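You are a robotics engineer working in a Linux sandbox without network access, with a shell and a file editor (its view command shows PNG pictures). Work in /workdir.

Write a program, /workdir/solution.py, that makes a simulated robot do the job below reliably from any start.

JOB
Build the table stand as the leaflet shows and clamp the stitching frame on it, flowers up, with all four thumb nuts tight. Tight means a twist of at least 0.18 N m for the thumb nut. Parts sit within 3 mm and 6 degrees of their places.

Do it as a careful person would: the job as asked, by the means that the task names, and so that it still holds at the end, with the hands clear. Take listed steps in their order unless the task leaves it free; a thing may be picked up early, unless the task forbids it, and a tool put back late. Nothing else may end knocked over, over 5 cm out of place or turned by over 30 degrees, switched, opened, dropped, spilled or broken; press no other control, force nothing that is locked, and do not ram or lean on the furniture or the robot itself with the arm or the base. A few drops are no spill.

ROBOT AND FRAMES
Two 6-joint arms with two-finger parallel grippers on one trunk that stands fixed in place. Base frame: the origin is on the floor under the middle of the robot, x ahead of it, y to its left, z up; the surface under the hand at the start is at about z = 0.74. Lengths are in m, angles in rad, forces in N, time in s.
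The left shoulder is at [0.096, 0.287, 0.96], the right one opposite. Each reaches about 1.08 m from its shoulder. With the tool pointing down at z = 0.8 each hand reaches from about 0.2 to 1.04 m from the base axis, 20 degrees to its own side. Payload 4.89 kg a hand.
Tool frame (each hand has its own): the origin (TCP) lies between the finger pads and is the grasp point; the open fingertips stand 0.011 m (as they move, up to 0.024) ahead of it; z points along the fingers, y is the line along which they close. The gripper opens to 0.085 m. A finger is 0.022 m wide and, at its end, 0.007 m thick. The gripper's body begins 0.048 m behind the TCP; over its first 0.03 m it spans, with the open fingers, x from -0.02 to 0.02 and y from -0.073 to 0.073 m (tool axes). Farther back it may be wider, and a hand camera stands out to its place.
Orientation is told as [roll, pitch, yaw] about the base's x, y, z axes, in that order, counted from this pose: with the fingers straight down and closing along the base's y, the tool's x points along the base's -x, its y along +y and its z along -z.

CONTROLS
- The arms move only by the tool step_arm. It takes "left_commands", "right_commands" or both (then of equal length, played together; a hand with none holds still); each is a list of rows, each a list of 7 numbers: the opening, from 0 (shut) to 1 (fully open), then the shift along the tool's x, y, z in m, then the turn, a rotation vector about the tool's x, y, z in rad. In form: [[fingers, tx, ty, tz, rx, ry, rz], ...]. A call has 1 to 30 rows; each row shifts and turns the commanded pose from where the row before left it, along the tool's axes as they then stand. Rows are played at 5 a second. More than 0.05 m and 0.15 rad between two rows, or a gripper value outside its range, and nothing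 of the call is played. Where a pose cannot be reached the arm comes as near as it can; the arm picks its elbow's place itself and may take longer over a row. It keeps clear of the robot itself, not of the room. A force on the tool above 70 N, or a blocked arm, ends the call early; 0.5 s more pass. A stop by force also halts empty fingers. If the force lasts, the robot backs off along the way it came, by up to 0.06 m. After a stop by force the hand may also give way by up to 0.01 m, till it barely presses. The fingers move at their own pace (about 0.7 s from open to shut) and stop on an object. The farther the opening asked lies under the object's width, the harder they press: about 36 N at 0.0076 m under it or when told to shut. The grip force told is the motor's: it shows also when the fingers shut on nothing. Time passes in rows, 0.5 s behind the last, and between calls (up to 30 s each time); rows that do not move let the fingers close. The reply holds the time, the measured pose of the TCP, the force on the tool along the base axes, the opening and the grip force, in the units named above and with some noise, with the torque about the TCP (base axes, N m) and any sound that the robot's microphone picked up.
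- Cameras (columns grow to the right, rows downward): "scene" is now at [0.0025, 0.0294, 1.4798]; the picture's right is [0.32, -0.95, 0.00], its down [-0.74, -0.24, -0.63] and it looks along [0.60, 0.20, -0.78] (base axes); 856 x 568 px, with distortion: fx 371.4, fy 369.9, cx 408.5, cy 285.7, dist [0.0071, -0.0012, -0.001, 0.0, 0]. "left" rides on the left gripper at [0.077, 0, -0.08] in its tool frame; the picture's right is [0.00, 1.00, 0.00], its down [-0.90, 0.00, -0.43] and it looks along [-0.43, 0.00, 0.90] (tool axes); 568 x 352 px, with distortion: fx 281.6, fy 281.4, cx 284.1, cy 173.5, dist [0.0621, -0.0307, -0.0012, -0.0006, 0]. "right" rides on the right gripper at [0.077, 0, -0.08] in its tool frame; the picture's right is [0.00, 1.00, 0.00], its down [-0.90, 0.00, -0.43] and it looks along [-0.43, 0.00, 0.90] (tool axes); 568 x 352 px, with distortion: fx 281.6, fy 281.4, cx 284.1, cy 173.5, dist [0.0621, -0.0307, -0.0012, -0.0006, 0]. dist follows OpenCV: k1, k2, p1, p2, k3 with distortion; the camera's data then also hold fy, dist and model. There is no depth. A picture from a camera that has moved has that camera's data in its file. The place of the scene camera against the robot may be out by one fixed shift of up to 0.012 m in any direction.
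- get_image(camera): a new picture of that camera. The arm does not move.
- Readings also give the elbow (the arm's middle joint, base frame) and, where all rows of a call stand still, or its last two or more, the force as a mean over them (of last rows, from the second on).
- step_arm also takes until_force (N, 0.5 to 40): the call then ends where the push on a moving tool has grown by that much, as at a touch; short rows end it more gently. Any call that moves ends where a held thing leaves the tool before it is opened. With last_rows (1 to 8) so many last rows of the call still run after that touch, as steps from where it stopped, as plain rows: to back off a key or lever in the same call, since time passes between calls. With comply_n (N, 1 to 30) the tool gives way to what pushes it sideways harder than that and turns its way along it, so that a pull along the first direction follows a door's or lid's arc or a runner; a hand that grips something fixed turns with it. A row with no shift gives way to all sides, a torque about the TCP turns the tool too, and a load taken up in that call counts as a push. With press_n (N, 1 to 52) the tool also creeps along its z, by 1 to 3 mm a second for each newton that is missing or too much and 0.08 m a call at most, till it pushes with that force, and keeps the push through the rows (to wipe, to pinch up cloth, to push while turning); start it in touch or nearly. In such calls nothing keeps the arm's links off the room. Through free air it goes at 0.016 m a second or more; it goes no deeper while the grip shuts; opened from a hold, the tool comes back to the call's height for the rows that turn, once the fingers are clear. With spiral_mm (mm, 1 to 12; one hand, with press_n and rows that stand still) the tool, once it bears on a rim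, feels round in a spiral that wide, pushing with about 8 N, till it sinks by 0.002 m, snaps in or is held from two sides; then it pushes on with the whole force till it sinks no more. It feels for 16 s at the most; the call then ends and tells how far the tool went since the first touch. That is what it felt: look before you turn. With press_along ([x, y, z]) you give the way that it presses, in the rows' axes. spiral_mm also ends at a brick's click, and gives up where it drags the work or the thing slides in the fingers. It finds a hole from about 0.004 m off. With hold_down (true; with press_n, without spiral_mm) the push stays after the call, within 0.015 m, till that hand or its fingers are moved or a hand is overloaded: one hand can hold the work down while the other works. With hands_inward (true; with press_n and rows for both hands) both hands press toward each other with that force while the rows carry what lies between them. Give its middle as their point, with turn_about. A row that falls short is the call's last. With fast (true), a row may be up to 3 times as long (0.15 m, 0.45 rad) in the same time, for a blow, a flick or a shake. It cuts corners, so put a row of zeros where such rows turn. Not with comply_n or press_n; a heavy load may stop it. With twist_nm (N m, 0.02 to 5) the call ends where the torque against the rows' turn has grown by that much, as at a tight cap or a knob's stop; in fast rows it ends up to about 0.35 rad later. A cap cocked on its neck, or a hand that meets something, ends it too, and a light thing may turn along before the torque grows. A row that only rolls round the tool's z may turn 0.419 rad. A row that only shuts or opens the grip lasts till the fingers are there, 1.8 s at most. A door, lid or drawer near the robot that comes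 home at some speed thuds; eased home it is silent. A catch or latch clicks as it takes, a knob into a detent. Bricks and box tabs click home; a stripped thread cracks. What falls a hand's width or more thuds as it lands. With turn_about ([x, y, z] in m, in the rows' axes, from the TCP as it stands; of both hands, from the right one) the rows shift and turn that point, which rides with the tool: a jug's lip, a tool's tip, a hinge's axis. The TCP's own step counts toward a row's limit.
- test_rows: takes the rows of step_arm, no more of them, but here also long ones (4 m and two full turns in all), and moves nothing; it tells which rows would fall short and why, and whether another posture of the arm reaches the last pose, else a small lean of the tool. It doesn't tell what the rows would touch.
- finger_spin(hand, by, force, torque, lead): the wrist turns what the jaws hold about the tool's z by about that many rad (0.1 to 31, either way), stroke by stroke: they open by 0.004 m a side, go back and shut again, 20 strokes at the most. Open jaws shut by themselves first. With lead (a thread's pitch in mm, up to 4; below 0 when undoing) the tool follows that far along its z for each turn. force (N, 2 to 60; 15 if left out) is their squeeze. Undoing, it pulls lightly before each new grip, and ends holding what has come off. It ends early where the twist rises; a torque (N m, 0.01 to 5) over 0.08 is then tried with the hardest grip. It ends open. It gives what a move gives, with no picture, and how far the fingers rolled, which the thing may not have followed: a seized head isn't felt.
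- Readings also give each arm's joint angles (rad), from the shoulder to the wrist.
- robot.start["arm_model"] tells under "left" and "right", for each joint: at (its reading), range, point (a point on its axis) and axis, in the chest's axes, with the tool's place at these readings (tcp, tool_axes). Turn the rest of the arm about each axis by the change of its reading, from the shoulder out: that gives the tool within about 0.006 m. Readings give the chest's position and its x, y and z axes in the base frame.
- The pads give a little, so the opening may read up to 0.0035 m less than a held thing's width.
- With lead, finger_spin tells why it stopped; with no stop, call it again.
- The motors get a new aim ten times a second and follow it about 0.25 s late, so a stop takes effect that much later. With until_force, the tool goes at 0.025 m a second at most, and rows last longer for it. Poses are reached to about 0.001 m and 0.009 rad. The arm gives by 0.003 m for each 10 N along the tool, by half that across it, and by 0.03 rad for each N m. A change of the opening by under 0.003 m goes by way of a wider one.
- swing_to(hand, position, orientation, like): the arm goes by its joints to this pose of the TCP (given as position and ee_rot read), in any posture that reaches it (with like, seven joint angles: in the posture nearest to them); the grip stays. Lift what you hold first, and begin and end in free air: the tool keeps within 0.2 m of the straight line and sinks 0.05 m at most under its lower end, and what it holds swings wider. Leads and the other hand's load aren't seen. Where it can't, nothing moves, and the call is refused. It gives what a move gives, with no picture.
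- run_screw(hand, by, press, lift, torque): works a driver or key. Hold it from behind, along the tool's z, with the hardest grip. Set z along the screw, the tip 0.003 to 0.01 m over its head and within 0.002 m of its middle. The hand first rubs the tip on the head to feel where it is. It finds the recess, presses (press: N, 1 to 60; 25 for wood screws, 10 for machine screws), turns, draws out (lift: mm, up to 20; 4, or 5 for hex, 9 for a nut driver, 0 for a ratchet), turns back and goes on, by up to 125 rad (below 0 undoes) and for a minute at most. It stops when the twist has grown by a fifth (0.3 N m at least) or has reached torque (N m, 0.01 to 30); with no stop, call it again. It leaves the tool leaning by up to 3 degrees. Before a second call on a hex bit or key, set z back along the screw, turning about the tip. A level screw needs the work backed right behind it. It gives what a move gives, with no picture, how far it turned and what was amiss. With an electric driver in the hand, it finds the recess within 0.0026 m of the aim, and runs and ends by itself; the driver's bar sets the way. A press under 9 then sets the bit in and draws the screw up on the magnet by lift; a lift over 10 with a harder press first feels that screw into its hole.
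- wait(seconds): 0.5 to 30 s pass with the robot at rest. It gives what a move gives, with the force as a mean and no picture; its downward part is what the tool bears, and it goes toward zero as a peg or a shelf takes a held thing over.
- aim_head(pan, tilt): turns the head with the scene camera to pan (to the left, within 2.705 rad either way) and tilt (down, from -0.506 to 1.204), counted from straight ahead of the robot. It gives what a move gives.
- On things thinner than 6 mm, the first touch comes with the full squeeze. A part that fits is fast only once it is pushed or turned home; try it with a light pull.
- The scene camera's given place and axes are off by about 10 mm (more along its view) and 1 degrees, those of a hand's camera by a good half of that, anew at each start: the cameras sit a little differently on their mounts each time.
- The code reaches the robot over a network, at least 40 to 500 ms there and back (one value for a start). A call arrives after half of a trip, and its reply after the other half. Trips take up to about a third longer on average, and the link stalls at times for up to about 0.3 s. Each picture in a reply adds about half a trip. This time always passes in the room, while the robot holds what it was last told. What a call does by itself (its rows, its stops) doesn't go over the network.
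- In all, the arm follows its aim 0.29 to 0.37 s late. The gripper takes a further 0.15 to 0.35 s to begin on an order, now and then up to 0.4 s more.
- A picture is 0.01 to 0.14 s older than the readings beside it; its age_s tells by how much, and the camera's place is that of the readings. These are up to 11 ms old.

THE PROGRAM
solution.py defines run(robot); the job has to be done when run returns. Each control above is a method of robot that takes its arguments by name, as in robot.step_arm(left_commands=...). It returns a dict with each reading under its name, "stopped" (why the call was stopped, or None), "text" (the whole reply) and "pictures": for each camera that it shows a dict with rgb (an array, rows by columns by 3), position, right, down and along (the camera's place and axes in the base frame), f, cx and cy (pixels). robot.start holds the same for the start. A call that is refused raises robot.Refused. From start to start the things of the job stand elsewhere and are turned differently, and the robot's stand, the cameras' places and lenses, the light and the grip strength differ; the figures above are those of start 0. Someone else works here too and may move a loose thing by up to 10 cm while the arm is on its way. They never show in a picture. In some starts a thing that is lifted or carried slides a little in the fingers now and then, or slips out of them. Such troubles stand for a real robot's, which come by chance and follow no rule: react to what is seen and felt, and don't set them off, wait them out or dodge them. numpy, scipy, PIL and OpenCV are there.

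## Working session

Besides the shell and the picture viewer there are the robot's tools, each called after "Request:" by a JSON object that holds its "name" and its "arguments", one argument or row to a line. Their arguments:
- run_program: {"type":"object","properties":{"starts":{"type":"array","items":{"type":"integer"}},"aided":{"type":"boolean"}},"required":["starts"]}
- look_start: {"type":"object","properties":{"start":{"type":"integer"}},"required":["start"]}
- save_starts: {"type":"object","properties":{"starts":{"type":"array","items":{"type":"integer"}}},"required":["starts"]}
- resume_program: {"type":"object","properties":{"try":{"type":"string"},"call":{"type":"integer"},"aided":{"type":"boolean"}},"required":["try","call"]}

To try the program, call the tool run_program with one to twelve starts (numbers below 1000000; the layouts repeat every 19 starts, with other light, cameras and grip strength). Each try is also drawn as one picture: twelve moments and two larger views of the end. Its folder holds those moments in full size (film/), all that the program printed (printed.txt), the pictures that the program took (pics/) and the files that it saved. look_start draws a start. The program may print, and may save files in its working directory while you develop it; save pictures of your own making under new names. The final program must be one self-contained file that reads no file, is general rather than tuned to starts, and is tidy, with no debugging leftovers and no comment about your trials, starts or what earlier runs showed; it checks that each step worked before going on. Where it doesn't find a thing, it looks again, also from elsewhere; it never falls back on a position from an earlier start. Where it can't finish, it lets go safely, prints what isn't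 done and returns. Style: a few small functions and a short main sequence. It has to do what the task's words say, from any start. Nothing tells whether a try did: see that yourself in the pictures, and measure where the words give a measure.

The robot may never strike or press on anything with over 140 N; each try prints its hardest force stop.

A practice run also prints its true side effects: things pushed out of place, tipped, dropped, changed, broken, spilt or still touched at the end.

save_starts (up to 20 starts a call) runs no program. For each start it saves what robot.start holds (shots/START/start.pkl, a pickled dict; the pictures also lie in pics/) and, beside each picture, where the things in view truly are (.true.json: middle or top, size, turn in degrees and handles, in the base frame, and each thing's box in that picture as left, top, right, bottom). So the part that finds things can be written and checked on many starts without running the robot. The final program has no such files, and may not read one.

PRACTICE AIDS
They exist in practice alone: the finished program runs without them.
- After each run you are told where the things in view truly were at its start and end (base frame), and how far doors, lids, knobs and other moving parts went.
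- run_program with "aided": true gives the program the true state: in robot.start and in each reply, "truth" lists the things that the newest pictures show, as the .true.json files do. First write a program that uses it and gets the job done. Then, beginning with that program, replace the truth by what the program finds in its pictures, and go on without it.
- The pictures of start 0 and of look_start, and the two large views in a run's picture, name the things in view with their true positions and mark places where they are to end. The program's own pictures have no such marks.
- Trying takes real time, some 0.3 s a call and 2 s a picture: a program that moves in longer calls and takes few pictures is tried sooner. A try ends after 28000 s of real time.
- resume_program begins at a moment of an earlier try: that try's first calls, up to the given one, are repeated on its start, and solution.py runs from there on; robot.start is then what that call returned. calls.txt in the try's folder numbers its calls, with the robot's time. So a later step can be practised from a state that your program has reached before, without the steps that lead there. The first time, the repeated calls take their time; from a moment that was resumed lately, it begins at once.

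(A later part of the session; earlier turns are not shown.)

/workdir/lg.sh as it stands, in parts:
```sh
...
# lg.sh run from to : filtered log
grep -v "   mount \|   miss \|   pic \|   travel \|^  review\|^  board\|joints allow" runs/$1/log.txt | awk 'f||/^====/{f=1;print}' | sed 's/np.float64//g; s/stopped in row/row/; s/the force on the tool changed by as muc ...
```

```bash
cd /workdir
cat src/c_vision.py; ls runs/023_start102/film
```

```text
# ---------------------------------------------------------------- seeing

COLOURS = ['clear', 'wood', 'brass', 'white', 'teal', 'red', 'table']
BIT = {colour: 1 << k for k, colour in enumerate(COLOURS)} | {'any': 1, 'hole': 1, 'flower': 32}
MOUNT = pose((0.077, 0, -0.08), (0, np.radians(-25.5), 0)) @ mm(yaw=90)


def tint_of(rgb):
    return np.log((rgb[..., ::2] + 4) / (rgb[..., 1:2] + 4))


def camera_pose(picture):
    axes = np.array([picture['right'], picture['down'], picture['along']]).T
    return pose(picture['position'], Rotation.from_matrix(axes).as_rotvec())


class Camera:
    """A hand camera: its lens, the correction found for its mount, and the table's tint in it."""

    def __init__(self, picture):
        self.fix, self.tints = np.eye(4), []
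        self.K = np.array([[picture['f'], 0, picture['cx']], [0, picture['fy'], picture['cy']], [0, 0, 1]])
        self.size = picture['rgb'].shape[1::-1]
        self.unbend = cv2.initUndistortRectifyMap(self.K, np.array(picture['dist'], float), None, self.K, self.size, cv2.CV_32FC2)[0]
        self.inside = ((self.unbend > 3) & (self.unbend < np.subtract(self.size, 4))).all(2)

    def clear_of_hand(self, width, load):
        pixels = np.stack(np.meshgrid(*(np.arange(1.5, n, 4) for n in self.size), 1), -1)
        mount = MOUNT @ self.fix
        rays = carry(mount, pixels.reshape(-1, 3) @ inv(self.K).T)
        hidden = gripper(round(width * 1000)).entries(mount[:3, 3], rays)[:, 4:].min(1) < 1
        if load:
            hidden |= load.hides(mount[:3, 3], rays)
        hidden = cv2.dilate(hidden.reshape(pixels.shape[:2]).astype(np.uint8), np.ones((3, 3)))
        return self.inside & (cv2.resize(hidden, self.size, interpolation=cv2.INTER_NEAREST) == 0)

    def learn_tint(self, view):
        """The table is the greenest of the large surfaces."""
        pixels = view.image[::4, ::4].reshape(-1, 3)
        tint = tint_of(pixels[pixels[:, 1] > 60])
        self.tints.append(np.median(tint[tint[:, 0] <= np.percentile(tint[:, 0], 15)], 0))


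class View:
    """One picture of a hand camera. The fingers are masked out, and so is the load if it is given."""

    def __init__(self, picture, camera, width, load=None):
        self.camera, self.width, self.load, self.told = camera, width, load, camera_pose(picture)
        self.tool = self.told @ inv(MOUNT)
        self.picture = picture  # dev
        image = cv2.remap(picture['rgb'].astype(np.float32), camera.unbend, None, cv2.INTER_CUBIC, borderMode=cv2.BORDER_REPLICATE)
        self.image = np.maximum(cv2.GaussianBlur(image, (0, 0), 0.6), 0)

    @property
    def T(self):
        return self.told @ self.camera.fix

    def labels(self):
        """One bit a pixel for each of COLOURS."""
        red, blue = np.moveaxis(tint_of(self.image) - np.median(self.camera.tints, 0).astype(np.float32), -1, 0)
        glare = self.image[..., :2].max(2) > 240
        kinds = [True, (red > 0.13) & (red < 0.85) & (blue < 0.1) | glare, (blue < -0.3) & (red < 0.6) & (red > -0.05) | glare,
                 (red > -0.03) & (red < 0.3) & (blue > 0.02) | glare, red < -0.15, red > 0.65, (abs(red) < 0.1) & (abs(blue) < 0.16)]
        return sum(np.uint8(1 << k) * kind for k, kind in enumerate(kinds)) * self.camera.clear_of_hand(self.width, self.load)

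    def project(self, points):
        T = self.T
        local = (points - T[:3, 3]) @ (T[:3, :3] @ self.camera.K.T)
        return (local[:, :2] / np.maximum(local[:, 2:], 1e-3)).astype(np.float32)

    def labels_at(self, points, others=()):
        """The labels where these points show; 0 where they are hidden or outside the picture."""
        if not len(points):
            return np.zeros(0, np.uint8)
        labels = cv2.remap(self.labels, self.project(points)[None], None, cv2.INTER_NEAREST)[0]
        eye = self.T[:3, 3]
        for other in others:
            labels[other.hides(eye, points)] = 0
        return labels

    def in_the_way(self, thing, others):
        """Those of the other things that may hide some of this one."""
        others = [other for other in others if other is not thing]
        rays = np.array([t.middle - self.T[:3, 3] for t in [thing, *others]])
        size = np.arcsin(np.minimum(np.array([t.shape.radius for t in [thing, *others]]) / norm(rays, axis=1), 1))
        apart = np.arccos(np.clip(unit(rays) @ unit(rays[0]), -1, 1))
        return list(itertools.compress(others, (apart < size + size[0])[1:]))

    def shown(self, thing, others):
        """Indices of the thing's edge points that should show in this picture."""
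        i = thing.shape.edges_from(thing.own(self.T[:3, 3]))
        return i[self.labels_at(carry(thing.T, thing.shape.points[i]), self.in_the_way(thing, others)) > 0]

    def match(self, thing, i, reach):
        """For these edge points: place, pixels per metre across the edge, offset and strength of the nearest edge."""
        points, along = carry(thing.T, thing.shape.points[i]), thing.shape.tangents[i] @ thing.T[:3, :3].T
        across = unit(np.cross(points - self.T[:3, 3], along))
        pixels = self.project(points)
        step, run = self.project(points + across * 1e-3) - pixels, unit(self.project(points + along * 1e-3) - pixels)
        normal = run[:, ::-1] * np.float32([1, -1])
        offsets = np.arange(-reach - 1, reach + 1.1, 0.5, dtype=np.float32)
        line = pixels[:, None] + offsets[:, None] * normal[:, None]
        a, b, c = (cv2.remap(self.image, line + k * run[:, None], None, cv2.INTER_LINEAR, borderMode=cv2.BORDER_REPLICATE)
                   for k in (-1, 0, 1))
        profile = (a + b + c) / 3
        slope = norm(profile[:, 2:] - profile[:, :-2], axis=2)
        before, here, after, offsets = slope[:, :-2], slope[:, 1:-1], slope[:, 2:], offsets[2:-2]
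        peak = (here >= after) & (here > before) & (here > norm(a - c, axis=2)[:, 2:-2])
        k = np.arange(len(i)), np.argmax(peak * np.sqrt(here) * np.exp(-(offsets / reach) ** 2), 1)
        offset = offsets[k[1]] + 0.25 * (before[k] - after[k]) / np.minimum(before[k] - 2 * here[k] + after[k], -1e-6)
        scale = 1e3 * (step * normal).sum(1, keepdims=True)
        return points, across * scale, np.where(peak[k], offset, 0), peak[k] * np.clip((here[k] - 2) / 10, 0, 1)

    def colours_agree(self, thing, others):
        """For each inner point of the thing that shows, whether it has its colour; holes have to be dark, flowers count more."""
        points, wanted = carry(thing.T, thing.shape.inner), thing.shape.colours_from(thing.own(self.T[:3, 3]))
        labels = self.labels_at(points, [o for o in self.in_the_way(thing, others) if o.gaps(points).min() > 0])
        agree, holes = labels & [BIT[colour] for colour in wanted] > 0, wanted == 'hole'
        if holes.any() and not holes.all():
            light = cv2.remap(self.image, self.project(points)[None], None, cv2.INTER_LINEAR)[0].sum(1)
            agree[holes] = light[holes] < 0.85 * np.median(light[~holes])
        return np.repeat(agree, (labels > 0) * np.where(wanted == 'flower', 4, 1))


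FLAT = (0.02, 0.02, 0, 0, 0, 0.3)
FREE = (0.02, 0.02, 0.004, 0.1, 0.1, 0.3)


def fit(thing, views, spread=FLAT, others=(), reaches=(6, 4, 3, 2, 2), frame=None, camera=None):
    """Move the thing till its edges lie on those in the pictures; `spread` says how freely along and about
    the axes of `frame`. With a camera, its correction is found too."""
    frame = pose(thing.middle) if frame is None else frame
    spread = np.r_[spread, np.repeat([0.01, 0.02], 3) * (camera is not None)]
    start, fix, x = inv(frame) @ thing.T, camera and camera.fix, np.zeros(12)
    for n, reach in enumerate(reaches):
        if n % 3 == 0:
            shown = [(view, i) for view in views if len(i := view.shown(thing, others))]
        if not shown:
            break
        rows = []
        for view, i in shown:
            points, across, offset, strength = view.match(thing, i, reach)
            levers = [np.c_[across @ T[:3, :3], np.cross(points - T[:3, 3], across) @ T[:3, :3]] for T in (frame, view.T)]
            rows.append(np.c_[levers[0], -levers[1], offset, strength])
        rows = np.concatenate(rows)
        J, offset, step = rows[:, :12] * spread, rows[:, 12], np.zeros(12)
        for width in (1.0, 0.6, 0.4, 0.3, 0.25):
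            weight = rows[:, 13] / (1 + ((offset - J @ step) / (reach * width)) ** 2)
            step = np.linalg.solve(J.T @ (weight[:, None] * J) + np.eye(12), J.T @ (weight * offset) - x)
        x += step
        thing.move_to(frame @ pose(*np.split((x * spread)[:6], 2)) @ start)
        if camera:
            camera.fix = fix @ pose(*np.split((x * spread)[6:], 2))
    return thing


def likeness(thing, views, others=()):
    """From 0 to 1, how well the pictures show the thing there: its edges, weighed by its colours."""
    edges, colours = [], []
    for view in views:
        i = view.shown(thing, others)
        if len(i):
            _, _, offset, strength = view.match(thing, i, 2)
            edges += list(np.minimum(2 * strength, 1) * np.exp(-(offset / 1.5) ** 2))
            colours += list(view.colours_agree(thing, others))
    return float(sum(edges) / (len(edges) + 6) * (0.2 + 0.8 * (sum(colours) + 0.5) / (len(colours) + 1)))


def best_fit(thing, starts, views, spread, others=(), frame=None, reaches=(10, 6, 4, 3, 2, 2)):
    """The likeness and the pose of the best of the fits from these starting poses."""
    fits = [fit(Thing(thing.kind, T, thing.shape), views, spread, others, reaches, frame) for T in starts]
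    return best((likeness(seen, views, others), seen.T) for seen in fits)


def best_views(thing, views, others, count=5):
    """The nearest of the pictures that show much of the thing."""
    points = carry(thing.T, thing.shape.skin[::max(1, len(thing.shape.skin) // 30)]) + 0.002 * UP
    worth = [(view.labels_at(points, view.in_the_way(thing, others)) > 0).mean() / norm(view.T[:3, 3] - thing.middle)
             for view in views]
    return [views[k] for k in np.argsort(worth)[::-1][:count] if worth[k] > 0.25 * max(worth)]


class Mosaic:
    """Pictures laid over each other on level planes, to look for a shape at every place and turn."""
    CELL, WAYS = 0.002, 8

    def __init__(self, views, low, high):
        self.views, self.low, self.planes = views, np.array(low), {}
        self.size = np.ceil((high - self.low) / self.CELL).astype(int)

    def flatten(self, view, z):
        """The window of cells that a picture shows on a plane, and there its edge directions and labels."""
        T, K = view.T, view.camera.K
        rays = np.c_[rect(*view.camera.size) + K[:2, 2], np.ones(4)] @ (T[:3, :3] @ inv(K)).T
        ends = np.clip(rays[:, :2] / np.maximum(-rays[:, 2:], 1e-3), -1.1, 1.1) * (T[2, 3] - z) + T[:2, 3]
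        low, high = np.clip((np.array([ends.min(0), ends.max(0)]) - self.low) / self.CELL, 0, self.size).astype(int)
        if (high - low).min() < 3:
            return np.s_[:0, :0], 0, 0
        cells = np.c_[[0, self.CELL, 0], [self.CELL, 0, 0], [*self.low + low * self.CELL, z] - T[:3, 3]]
        rgb, labels = (cv2.warpPerspective(image, K @ T[:3, :3].T @ cells, (high - low)[::-1], flags=how | cv2.WARP_INVERSE_MAP)
                       for image, how in ((view.image, cv2.INTER_LINEAR), (view.labels, cv2.INTER_NEAREST)))
        gx, gy = (cv2.Sobel(rgb, -1, *d, scale=1 / 8) for d in ((0, 1), (1, 0)))
        xx, yy, xy = (product @ np.ones(3, np.float32) for product in (gx * gx, gy * gy, gx * gy))
        return np.s_[low[0]:high[0], low[1]:high[1]], np.array([xx - yy, 2 * xy]) / (xx + yy + 60) * (labels > 0), labels

    def plane(self, z):
        """Maps (0 to 255) of edges in each direction and of each colour at this height."""
        if z not in self.planes:
            turns, votes = np.zeros((2, *self.size), np.float32), np.zeros((len(COLOURS), *self.size), np.uint8)
            for view in self.views:
                window, edges, labels = self.flatten(view, z)
                turns[:, *window] += edges
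                for k in range(len(COLOURS)):
                    votes[k][window] += (labels >> k) & 1
            share = 255 / (votes[0] + np.float32(0.3))
            ways, blunt = np.arange(self.WAYS, dtype=np.float32) * 2 * np.pi / self.WAYS, 0.3 * np.hypot(*turns)
            edges = [np.maximum(0, turns[0] * np.cos(a) + turns[1] * np.sin(a) - blunt) / 0.7 for a in ways]
            self.planes[z] = {name: (share * m).astype(np.uint8) for name, m in [*enumerate(edges), *zip(COLOURS, votes)]}
        return self.planes[z]

    def bare_spots(self):
        """The middles of the widest bare places of the table."""
        room, spots = cv2.distanceTransform((self.plane(TABLE)['table'] > 80).astype(np.uint8), cv2.DIST_L2, 5) * self.CELL, []
        while room.max() > 0.03:
            peak = np.unravel_index(room.argmax(), room.shape)
            spots.append(self.low + np.multiply(peak, self.CELL))
            cv2.circle(room, (int(peak[1]), int(peak[0])), 45, 0, -1)
        return spots

    def is_borne(self, thing, others):
        """Whether the thing lies on this table, rather than on the next one, or on one of the others."""
        low, high = np.maximum((np.array([thing.low[:2] - 0.04, thing.high[:2] + 0.04]) - self.low) / self.CELL, 0).astype(int)
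        if thing.low[2] < TABLE + 0.012 and (self.plane(TABLE)['table'][low[0]:high[0], low[1]:high[1]] > 80).sum() > 50:
            return True
        return any(other.gap_from(np.array([[*thing.middle[:2], thing.low[2]]]), 0.01) < 0.006 for other in others)

    def guesses(self, shape, rest, others=(), turns=2 * np.pi, slack=0):
        """Poses of the shape, resting as given and clear of the other things, the likeliest first."""
        above = Thing('', rest, shape).own(rest[:3, 3] + (1e-4, 2e-4, 50))
        i = shape.edges_from(above)
        i, colours = i[np.unique(np.linspace(0, len(i) - 1, 90).astype(int))], shape.colours_from(above)
        inner = np.isin(colours, COLOURS)
        points, along = carry(rest, np.r_[shape.points[i], shape.inner[inner]]), shape.tangents[i] @ rest[:3, :3].T
        heights, reach = np.round(points[:, 2] / 0.006) * 0.006, norm(points[:, :2], axis=1).max()
        stride = 1 + (reach > 0.06)
        cell, best = stride * self.CELL, np.zeros(self.size // stride, np.float32)
        pad, turn = int(reach / cell) + 2, np.zeros_like(best)

        @functools.lru_cache(None)
        def layer(z, name):
            grown = cv2.dilate(self.plane(z)[name], np.ones((2 * (stride + slack) - 1,) * 2))
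            return np.pad(grown[::stride, ::stride], pad).astype(np.uint16)

        def mean(cells, heights, names):
            total = np.zeros(best.shape, np.uint16)
            for (x, y), z, name in zip(cells, heights, names):
                total += layer(z, name)[x:x + best.shape[0], y:y + best.shape[1]]
            return total * np.float32(1 / 255 / max(len(names), 1))

        for yaw in np.arange(0, turns, 1.5 * cell / reach):
            cells = np.round(carry(pose(turn=UP * yaw), points)[:, :2] / cell).astype(int) + pad
            ways = np.round((np.arctan2(along[:, 1], along[:, 0]) + yaw + np.pi / 2) * self.WAYS / np.pi).astype(int) % self.WAYS
            score = mean(cells, heights, ways)
            for colour in set(colours[inner]):
                k = len(i) + np.flatnonzero(colours[inner] == colour)
                score *= 0.1 + np.minimum(1.6 * mean(cells[k], heights[k], [colour] * len(k)), 1)
            turn[score > best] = yaw
            best = np.maximum(best, score)
        peaks = np.argwhere((best == cv2.dilate(best, np.ones((7, 7)))) & (best > 0.03))
        peaks = peaks[np.argsort(-best[*peaks.T])[:300]]
        things = (Thing('', pose((*self.low + peak * cell, 0), UP * turn[*peak]) @ rest, shape) for peak in peaks)
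        return (thing.T for thing in things if self.is_borne(thing, others) and not any(thing.overlaps(other) for other in others))

    def search(self, model, outline, rests, others, count, least):
        """Up to `count` things like the model that the pictures show, the likeliest first."""
        spins = [model.kind in ROUND and lean_of(rest) < 0.1 for rest in rests]
        guesses = [self.guesses(outline, rest, others, 1e-3 if spin else 2 * np.pi) for rest, spin in zip(rests, spins)]
        found, kept = [], []
        for rank in range(2 * count + 10):
            for T, spin in zip((next(guess, None) for guess in guesses), spins):
                if T is not None:
                    middle, views = pose(Thing('', T, outline).middle), best_views(Thing('', T, model.shape), self.views, others)
                    for half_turn in (0, np.pi)[:2 - spin]:
                        thing = Thing(model.kind, middle @ pose(turn=UP * half_turn) @ inv(middle) @ T, model.shape)
                        fit(thing, views, FLAT, others, (4, 3, 2) if outline is model.shape else (12, 8, 6, 4, 3, 2))
                        found.append((likeness(thing, views, others), thing))
            kept = []
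            for score, thing in sorted(found, key=lambda pair: -pair[0]):
                if score > least and not any(thing.overlaps(other) for _, other in kept):
                    kept.append((score, thing))
            if rank > count and len(kept) >= count and kept[count - 1][0] > least + 0.12:
                break
        log('  search', model.kind, rank, [(round(s, 2), pp(t.T, 0)) for s, t in kept[:count + 1]])
        return [thing for _, thing in kept[:count]]
00_0s.png
01_30s.png
02_59s.png
03_120s.png
04_164s.png
05_235s.png
06_311s.png
07_389s.png
08_486s.png
09_650s.png
10_832s.png
11_1024s.png
```

```bash
cd /workdir && cat src/b_shapes.py; sed -n 20,80p src/a_geometry.py; cat sh.py rd.py
```

```text
# ---------------------------------------------------------------- shapes

def rect(width, depth):
    return np.array([[-1, -1], [1, -1], [1, 1], [-1, 1]]) * (width / 2, depth / 2)


def disc(diameter, sides=20):
    a = np.arange(sides) * 2 * np.pi / sides
    return np.c_[np.cos(a), np.sin(a)] * diameter / 2


def solid(colour, outline, *rings, at=(0, 0)):
    """A convex outline (mm) drawn through heights, each given as z or as (z, scale)."""
    rings = [ring if isinstance(ring, tuple) else (ring, 1) for ring in rings]
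    return colour, np.array([np.c_[outline * s + at, np.full(len(outline), z)] for z, s in rings]) / 1000


def mark(outline, z, at=(0, 0)):
    """The rim of a hole in a top face."""
    return solid(None, outline, z, at=at)[1][0]


class Shape:
    """Convex solids and marks, with points along their edges and inside them."""

    def __init__(self, solids, marks=(), step=0.002, below=np.inf):
        self.solids, self.marks = solids, marks
        self.colours = np.array([colour for colour, _ in solids])
        planes, edges, inner = [], [], []
        for k, (colour, V) in enumerate(solids):
            W = np.roll(V, -1, 1)
            side = unit(np.cross((W - V)[:-1], V[1:] - V[:-1]))
            cap = np.tile(unit(np.cross(V[0, 1] - V[0, 0], V[0, 2] - V[0, 1])), (1, V.shape[1], 1))
            faces = np.concatenate([-cap, side, cap])
            flat = np.concatenate([faces, -(faces * np.concatenate([V[:1], V])).sum(2, keepdims=True)], 2)
            planes.append(np.r_[flat[0, :1], flat[1:-1].reshape(-1, 4), flat[-1, :1]])
            for edge in ((V, W, faces[:-1], faces[1:]), (V[:-1], V[1:], np.roll(side, 1, 1), side)):
                edge = np.concatenate(edge, 2).reshape(-1, 12)
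                edges += [np.c_[edge, np.full(len(edge), k)]] * (colour not in ('flower', 'hole', 'table'))
            ring = V[len(V) // 2:][0, ::max(1, V.shape[1] // 4)]
            inner.append(np.concatenate([ring + (V.mean((0, 1)) - ring) * s for s in (0.3, 0.7)]))
        edges += [np.c_[V, np.roll(V, -1, 0), np.tile([*UP, *UP, -1], (len(V), 1))] for V in marks]
        self.planes, self.first = np.concatenate(planes), np.cumsum([0] + [len(p) for p in planes[:-1]])
        self.inner = np.concatenate(inner)
        self.corners = np.concatenate([V.reshape(-1, 3) for _, V in solids])
        self.middle = (self.corners.min(0) + self.corners.max(0)) / 2
        self.radius = norm(self.corners - self.middle, axis=1).max()
        self.sample(np.concatenate(edges), step, below)

    def sample(self, edges, step, below):
        lengths = norm(edges[:, 3:6] - edges[:, :3], axis=1)
        counts = np.maximum(1, np.round(lengths / np.where(edges[:, 12] < 0, min(step, 0.003), step))).astype(int)
        share = np.concatenate([(np.arange(n) + 0.5) / n for n in counts])[:, None]
        edges = np.repeat(edges, counts, 0)
        points = edges[:, :3] * (1 - share) + edges[:, 3:6] * share
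        own = edges[:, 12:] == np.arange(len(self.solids))
        bare = ((np.where(own, 1, self.gaps(points)).min(1) > 3e-4) | (edges[:, 12] < 0)) & (points[:, 2] < below)
        self.points, edges = points[bare], edges[bare]
        self.tangents, self.faces = unit(edges[:, 3:6] - edges[:, :3]), edges[:, 6:12].reshape(-1, 2, 3)
        self.sharp = (self.faces.prod(1).sum(1) < 0.6) | (edges[:, 12] < 0)
        self.skin = np.r_[self.corners, self.points[::max(1, round(0.006 / step))]]

    def gaps(self, points):
        """How far each point lies outside each solid, at least."""
        return np.maximum.reduceat(points @ self.planes[:, :3].T + self.planes[:, 3], self.first, 1)

    def entries(self, eye, points):
        """The share of the way from the eye to each point at which each solid is met, else inf."""
        slope = (points - eye) @ self.planes[:, :3].T
        share = -(self.planes[:, :3] @ eye + self.planes[:, 3] + 1e-4) / np.where(slope == 0, 1e-12, slope)
        enter = np.maximum.reduceat(np.where(slope < 0, share, 0), self.first, 1)
        leave = np.minimum.reduceat(np.where(slope < 0, 1, np.minimum(share, 1)), self.first, 1)
        return np.where(enter < leave, enter, np.inf)

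    def edges_from(self, eye):
        """Indices of the edge points that show as lines from there."""
        facing = np.einsum('nk,nfk->nf', eye - self.points, self.faces) > 0
        i = np.flatnonzero(np.where(self.sharp, facing.any(1), facing.sum(1) == 1))
        return i[self.entries(eye, self.points[i]).min(1) > 1]

    def colours_from(self, eye):
        """The colour that covers each inner point from there."""
        return self.colours[self.entries(eye, self.inner).argmin(1)]


def joined(members, step=0.006):
    """One shape from (shape, pose) pairs."""
    return Shape([(colour, carry(T, V)) for shape, T in members for colour, V in shape.solids],
                 [carry(T, V) for shape, T in members for V in shape.marks], step)


BOTH = (-1, 1)
POSTS = [(115 * x, 97 * y) for y in BOTH for x in BOTH]
LEG_HOLES = (-99.75, -33.25, 33.25, 99.75)
ROUND = ('pincushion', 'thumb nut')
LEAFLET_STEP = solid('table', rect(419, 12), 0, 0.3, at=(0, -141))
SHAPES = {
    'board': Shape([solid('wood', rect(290, 290), 0, 22)],
                   [mark(rect(16.5, 16.5), 22, at) for at in POSTS] +
                   [mark(rect(10.4, 10.4), 22, (0, 122)), mark(rect(82, 44), 22, (-40, -112)),
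                    mark(disc(10.8, 12), 22, (55, -112))], 0.008),
    'dish': Shape([solid('teal', rect(77, 39), 0, 2.5)] +
                  [solid('teal', rect(77, 2.4), 1.5, 23.8, at=(0, 19.6 * y)) for y in BOTH] +
                  [solid('teal', rect(2.4, 39), 1.5, 23.8, at=(38.4 * x, 0)) for x in BOTH], (), 0.003),
    'pincushion': Shape([solid('wood', disc(9.6, 10), 0, 15), solid('wood', disc(40), 15, 29),
                         solid('red', disc(39.8), 29, 32, (36.3, 0.91), (41.3, 0.72), (43.2, 0.45), (44.3, 0.15))], (), 0.003),
    'leg': Shape([solid('wood', rect(16, 16), 0, 15), solid('wood', rect(23.5, 23.5), 15, 104.6),
                  solid('any', disc(5.9, 12), 104.6, 147)], (), 0.003),
    'side bar': Shape([solid('wood', rect(38.8, 38), 0, 16, at=(0, 95.1 * y)) for y in BOTH] +
                      [solid('wood', rect(31.2, 152.2), 0, 12, at=(-3.8, 0)), solid('wood', rect(7.6, 151.8), 0, 19.4, at=(15.6, 0))],
                      [mark(disc(7.7, 12), 16, (-4.5, 97 * y)) for y in BOTH], 0.004),
    'frame': Shape([solid('wood', rect(259.4, 16), 0, 14, at=(0, 66.9 * y)) for y in BOTH] +
                   [solid('wood', rect(15.6, 117.8), 0, 14, at=(121.9 * x, 0)) for x in BOTH] +
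                   [solid('white', rect(228.2, 117.8), 0, 3), solid('flower', rect(34, 34), 2, 3.5, at=(-76, -18))], (), 0.006),
    'toe clamp': Shape([solid('wood', rect(23.8, 32), 0, 20, at=(0, 7)), solid('wood', rect(23.8, 14), 10.7, 20, at=(0, -16)),
                        solid('hole', rect(4, 4), 19.4, 20.4, at=(0, 11))], [mark(disc(7.6, 12), 20, (0, 11))]),
    'thumb nut': Shape([solid('brass', disc(14, 12), 0, 6), solid('brass', disc(25.8), 6, 14.8, (16, 0.91)),
                        solid('hole', rect(3, 3), 15.4, 16.4)], [mark(disc(6.6, 12), 16)]),
    'chart post': Shape([solid('wood', rect(10, 10), 0, 15), solid('wood', rect(15.6, 15.6), 15, 140),
                         solid('wood', rect(101.8, 14), 140, 157)], [mark(rect(92, 2.8), 157)], 0.004),
    'card': Shape([solid('any', rect(89.8, 2.1), 0, 65)], (), 0.003),
    'leg rack': Shape([solid('wood', rect(255.6, 55.6), 0, 20.3)], [mark(rect(18.2, 18.2), 20.3, (x, 0)) for x in LEG_HOLES], 0.005),
    'post rack': Shape([solid('wood', rect(256, 51.8), 0, 20)], [mark(rect(12, 12), 20, (-65.25, 0))], 0.005),
    'holder': Shape([solid('wood', rect(56, 44), 0, 20)], [mark(disc(11.7, 12), 20)], 0.003),
    'leaflet': Shape([solid('white', rect(419, 186) - (0, 40), 0, (266, (1, 0.01))), LEAFLET_STEP], (), 0.008),
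}
TIPS = {kind: Shape(SHAPES[kind].solids, (), 0.001, z) for kind, z in (('leg', 0.02), ('chart post', 0.02), ('pincushion', 0.014))}
LEAFLET_FOOT = Shape([solid('white', rect(419, 24), 0, 1, at=(0, -121)), LEAFLET_STEP], (), 0.008)
RACKS = [[('leg rack', mm())] + [('leg', mm(x, 0, 5)) for x in LEG_HOLES],
         [('post rack', mm()), ('chart post', mm(-65.25, 0, 5)), ('card', mm(69.75, 0, 8))]]


def fingertip(width):
    """How far the fingertips stand ahead of the TCP, in metres."""
    return np.sqrt(0.0575 ** 2 - (width / 2 - 0.0055) ** 2) - 0.033


@functools.lru_cache(None)
def gripper(width_mm):
    """The fingers, the body and the camera, in the tool frame."""
    tip, half = 1000 * fingertip(width_mm / 1000), width_mm / 2
    slices = [(-160, 76, 30, 38), (-92, 76, 0, 42), (-88, 40, 0, 72), (-68, 40, 0, 72),
              (tip - 51, 30, half, half + 32), (tip - 38, 24, half, half + 18), (tip - 20, 22, half, half + 12),
              (tip, 22, half, half + 8)]
    solids = [solid('any', disc(115, 14), -160, -83), solid('any', rect(40, 70), -88, -48),
              solid('any', rect(36, 32), -108, -76, at=(84, 0)), solid('any', rect(40, 32), -130, -77, at=(55, 0))]
    for y in BOTH:
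        rings = [np.c_[rect(wide, outer - inner) + (0, y * (outer + inner) / 2), np.full(4, z)] / 1000
                 for z, wide, inner, outer in slices[1:]]
        solids += [('any', np.array(pair)) for pair in zip(rings, rings[1:])]
    return Shape(solids, (), 0.012)


class Thing:
    """Something in the room: where it is believed to be, what it rides on, and its seats on other things."""

    def __init__(self, kind, T, shape=None, on=None, seats=None):
        self.kind, self.shape, self.on, self.seats = kind, shape or SHAPES[kind], on, seats or {}
        self.move_to(T)

    def move_to(self, T):
        self.T, self.middle = T, T[:3, :3] @ self.shape.middle + T[:3, 3]
        self.skin = carry(T, self.shape.skin)
        self.low, self.high = self.skin.min(0), self.skin.max(0)

    def own(self, points):
        """Points in the thing's own frame."""
        return (points - self.T[:3, 3]) @ self.T[:3, :3]

    def gaps(self, points):
        return self.shape.gaps(self.own(points)).min(1)

    def hides(self, eye, points):
        rays = unit(points - eye)
        near = norm(np.cross(rays, self.middle - eye), axis=1) < self.shape.radius
        if near.any():
            near[near] = self.shape.entries(self.own(eye), self.own(points[near] - 0.002 * rays[near])).min(1) <= 1
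        return near

    def overlaps(self, other):
        return self.is_near(other, 0) and (other.gaps(carry(self.T, self.shape.inner)) < 0.0015).mean() > 0.15

    def gap_to(self, other, enough=0.03):
        """About how far the two lie apart, up to `enough`; below zero where they overlap."""
        return other.gap_from(self.skin, self.gap_from(other.skin, enough)) if self.is_near(other, enough) else enough

    def is_near(self, other, gap):
        return max(*(self.low - other.high), *(other.low - self.high)) < gap

    def gap_from(self, points, enough):
        points = points[((points > self.low - enough) & (points < self.high + enough)).all(1)]
        return min(self.gaps(points).min(), enough) if len(points) else enough
    T[:3, :3], T[:3, 3] = Rotation.from_rotvec(turn).as_matrix(), place
    return T


def mm(x=0, y=0, z=0, yaw=0):
    """Pose from millimetres and degrees about z."""
    return pose(np.array([x, y, z]) / 1000, UP * np.radians(yaw))


def turn_of(T):
    return Rotation.from_matrix(T[:3, :3]).as_rotvec()


def carry(T, points):
    """Points carried by one pose or by a stack of poses."""
    return points @ np.swapaxes(T[..., :3, :3], -1, -2) + T[..., None, :3, 3]


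def shifted(T, by):
    T = T.copy()
    T[..., :3, 3] += by
    return T


def unit(v):
    return v / (norm(v, axis=-1, keepdims=True) + 1e-12)


def wrap(angle):
    return (angle + np.pi) % (2 * np.pi) - np.pi


def cross(a, b):
    return a[..., [1, 2, 0]] * b[..., [2, 0, 1]] - a[..., [2, 0, 1]] * b[..., [1, 2, 0]]


def level(heading):
    return np.cos(np.subtract.outer(heading, (0, np.pi / 2, 0))) * (1, 1, 0)


def lean_of(T):
    """How far the z axis is from plumb."""
    return np.arccos(np.minimum(abs(T[..., 2, 2]), 1))


def is_close(A, B):
    return norm((A - B)[:3, 3]) < 0.05 and norm(turn_of(inv(A) @ B)) < 0.15


def best(entries):
    """Of tuples that begin with a score, the one with the highest."""
    return max(entries, key=lambda entry: entry[0])


DOWN = pose(turn=(0, np.pi, 0))
# sh.py out cols run:n[:cx,cy,r] ... raw crops
import sys,pickle,cv2,numpy as np
from u import mont
ims=[]
for a in sys.argv[3:]:
    f=a.split(':'); p,w=pickle.load(open('runs/%s/st/p%03d.pkl'%(f[0],int(f[1])),'rb')); im=p['rgb']
    if len(f)>2:
        cx,cy,r=map(int,f[2].split(',')); k=200/r
        im=cv2.warpAffine(im,np.array([[k,0,200-cx*k],[0,k,200-cy*k]]),(400,400),flags=cv2.INTER_CUBIC)
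    im=np.ascontiguousarray(im); cv2.putText(im,f[0][4:]+':'+f[1],(3,14),0,.5,(255,255,0),1); ims.append(im)
mont(ims,int(sys.argv[2]),'v/%s.png'%sys.argv[1],1)
from dev import *
import dev
class R: pass
def bench_at(run,call=None):
    r=R(); r.start=pickle.load(open(run+'/st/start.pkl','rb')); b=Bench(r)
    fs=sorted(glob.glob(run+'/st/[0-9]*.pkl')); f=[f for f in fs if call is None or int(f[-8:-4])<=call][-1]; dev_restore(b,f); return b
def view_of(b,run,n):
    p,w=pickle.load(open(run+'/st/p%03d.pkl'%n,'rb'))
    side=min(b.arms,key=lambda a:abs(a.camera.K[0,0]-p['f'])+abs(a.camera.K[0,2]-p['cx'])+(0 if p.get('name',a.side)==a.side else 9)) if 'side' not in p else b.arms[p['side']!='left']
    return View(p,side.camera,w)
```

```bash
cd /workdir && for s in 101 102 105 106 107 108; do echo "== $s"; grep -v "miss\|mount\|travel" runs/023_start$s/log.txt | awk '/DROP|slipped out/{c=0; buf=""} {if (c<14) buf=buf "\n" $0; c++} END{print buf}' | cut -c1-190 | sed -E 's/ +pic ([0-9]+) call.*/<p\1>/' | tr '\n' '|' | cut -c1-900; echo; done
```

```text
== 101
|DROP thumb nut [636.7, 65.7, 953.9, -180.0, -0.3, 179.0]|   TEXT step_arm ['heard: thud']|SETBACK dev drop|<p71>|<p72>|<p73>|<p74>|  review leg rack 0.88 [-0.0, 0.5, 0.0, 0.0, 0.0, 0.1]|  review post rack 0.9 [-0.1, 0.2, 0.0, 0.0, 0.0, -0.0]|  review holder 0.86 [-0.1, -0.3, 0.0, 0.0, 0.0, -0.6]|  review thumb nut 0.74 [0.0, 0.1, 0.0, 0.0, 0.0, -2.4]|  review thumb nut 0.74 [0.6, 0.5, 0.0, 0.0, 0.0, 1.6]|  review thumb nut 0.79 [0.0, -0.5, 0.0, 0.0, 0.0, 1.5]|  review chart post 0.84 [0.2, -0.0, 0.0, 0.0, 0.0, 0.0]|

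== 102
|SETBACK the side bar slipped out|<p57>|<p58>|<p59>|<p60>|  review board 0.69 [0.1, 0.1, 0.0, 0.0, 0.0, 0.0]|  review leg rack 0.78 [0.6, -0.7, 0.0, 0.0, 0.0, 0.5]|  review frame 0.75 [0.1, 0.2, 0.0, 0.0, 0.0, 0.0]|  review toe clamp 0.72 [0.7, 0.2, 0.0, 0.0, 0.0, 0.6]|  review toe clamp 0.79 [0.0, 0.9, 0.0, 0.0, 0.0, 0.3]|  review thumb nut 0.79 [0.7, -0.2, 0.0, 0.0, 0.0, 8.2]|  recall side bar board 0.16 [5.1, 3.0, -3.0, -3.7, -0.7, 0.0]|  search side bar 11 []|<p61>|

== 105
|DROP chart post [792.5, 206.2, 1100.7, -179.8, 5.9, 91.5]|   TEXT step_arm ['heard: thud']|SETBACK dev drop|<p110>|<p111>|<p112>|<p113>|  review board 0.64 [-0.3, -0.4, 0.0, 0.0, 0.0, -0.0]|  review leaflet 0.31 [-0.6, -1.5, 0.0, 0.0, 0.0, 0.4]|  review holder 0.77 [-0.9, -0.2, 0.0, 0.0, 0.0, 0.5]|  recall chart post post rack 0.31 [-1.5, -1.5, 16.1, 4.2, 4.9, 1.4]|  search chart post 11 []|<p114>|<p115>|

== 106
|DROP side bar [703.8, 216.3, 981.5, -179.9, 0.2, 89.4]|   TEXT step_arm ['heard: thud']|SETBACK dev drop|<p45>|<p46>|<p47>|<p48>|  review board 0.76 [0.0, 0.2, 0.0, 0.0, 0.0, -0.0]|  review leaflet 0.12 [-1.8, 0.0, 0.0, 0.0, 0.0, -0.1]|  review leg rack 0.78 [-0.1, 0.7, 0.0, 0.0, 0.0, 0.0]|  review post rack 0.78 [0.3, 0.2, 0.0, 0.0, 0.0, 0.1]|  review holder 0.76 [-0.0, -0.0, 0.0, 0.0, 0.0, -0.2]|  review toe clamp 0.66 [0.3, 1.0, 0.0, 0.0, 0.0, 0.0]|  review thumb nut 0.26 [4.1, 5.0, 0.0, 0.0, 0.0, 1.3]|

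== 107
|DROP leg [765.9, 145.3, 926.3, 179.7, -0.1, -175.2]|SETBACK dev drop|<p28>|<p29>|<p30>|<p31>|  review board 0.72 [0.3, 0.3, 0.0, 0.0, 0.0, -0.1]|  review leg rack 0.87 [0.6, 0.7, 0.0, 0.0, 0.0, -0.1]|  review post rack 0.84 [0.6, 0.8, 0.0, 0.0, 0.0, 0.3]|  review holder 0.83 [0.5, 1.1, 0.0, 0.0, 0.0, 0.0]|  review toe clamp 0.84 [0.3, 0.1, 0.0, 0.0, 0.0, 0.2]|  review toe clamp 0.82 [-0.1, 0.0, 0.0, 0.0, 0.0, -0.3]|  review toe clamp 0.7 [0.3, -0.7, 0.0, 0.0, 0.0, 0.6]|  review thumb nut 0.8 [0.5, 0.1, 0.0, 0.0, 0.0, 1.8]|

== 108
|DROP frame [621.7, 257.3, 961.1, 179.9, 0.0, 88.8]|SETBACK dev drop|<p51>|<p52>|<p53>|<p54>|  review board 0.46 [-0.4, -0.3, 0.0, 0.0, 0.0, 0.0]|  review leg rack 0.32 [-11.6, -4.0, 0.0, 0.0, 0.0, -2.3]|  review toe clamp 0.69 [0.5, 0.4, 0.0, 0.0, 0.0, 0.6]|  review toe clamp 0.18 [-4.8, -2.8, 0.0, 0.0, 0.0, 14.2]|  review toe clamp 0.7 [-0.3, -0.6, 0.0, 0.0, 0.0, -0.4]|  review thumb nut 0.71 [-0.1, 0.6, 0.0, 0.0, 0.0, 0.7]|  review thumb nut 0.18 [-8.2, 6.1, 0.0, 0.0, 0.0, 0.6]|  review thumb nut 0.65 [-0.2, 0.5, 0.0, 0.0, 0.0, 5.4]|
```

```bash
cd /workdir; ls; wc -l src/*.py
```

```text
C0.pkl
__pycache__
a.py
base.py
build.py
c1.py
c2.py
cal.pkl
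dev.py
e.py
e1.py
e2.py
e3.py
e4.py
e5.py
e6.py
e7.py
ed.py
exp1.py
exp2.py
fit0.py
l2.sh
lg.sh
m1.py
m2.py
m3.py
mods0.py
ov.py
pics
rd.py
runs
sh.py
shots
sol_013.py
sol_next.py
solution.py
src
src_012
src_013
src_018
st1.py
start0
t0.py
t1.py
t10.py
t11.py
t12.py
t13.py
t14.py
t15.py
t16.py
t17.py
t18.py
t19.py
t2.py
t20.py
t21.py
t22.py
t23.py
t3.py
t4.py
t5.py
t6.py
t7.py
t7b.py
t8.py
t9.py
tab.py
tune.py
u.py
v
vis0.py
   74 src/a_geometry.py
   64 src/a_log.py
  194 src/b_shapes.py
  297 src/c_vision.py
  172 src/d_arm.py
  162 src/e_plan.py
  224 src/f_bench.py
  437 src/g_job.py
 1624 total
```

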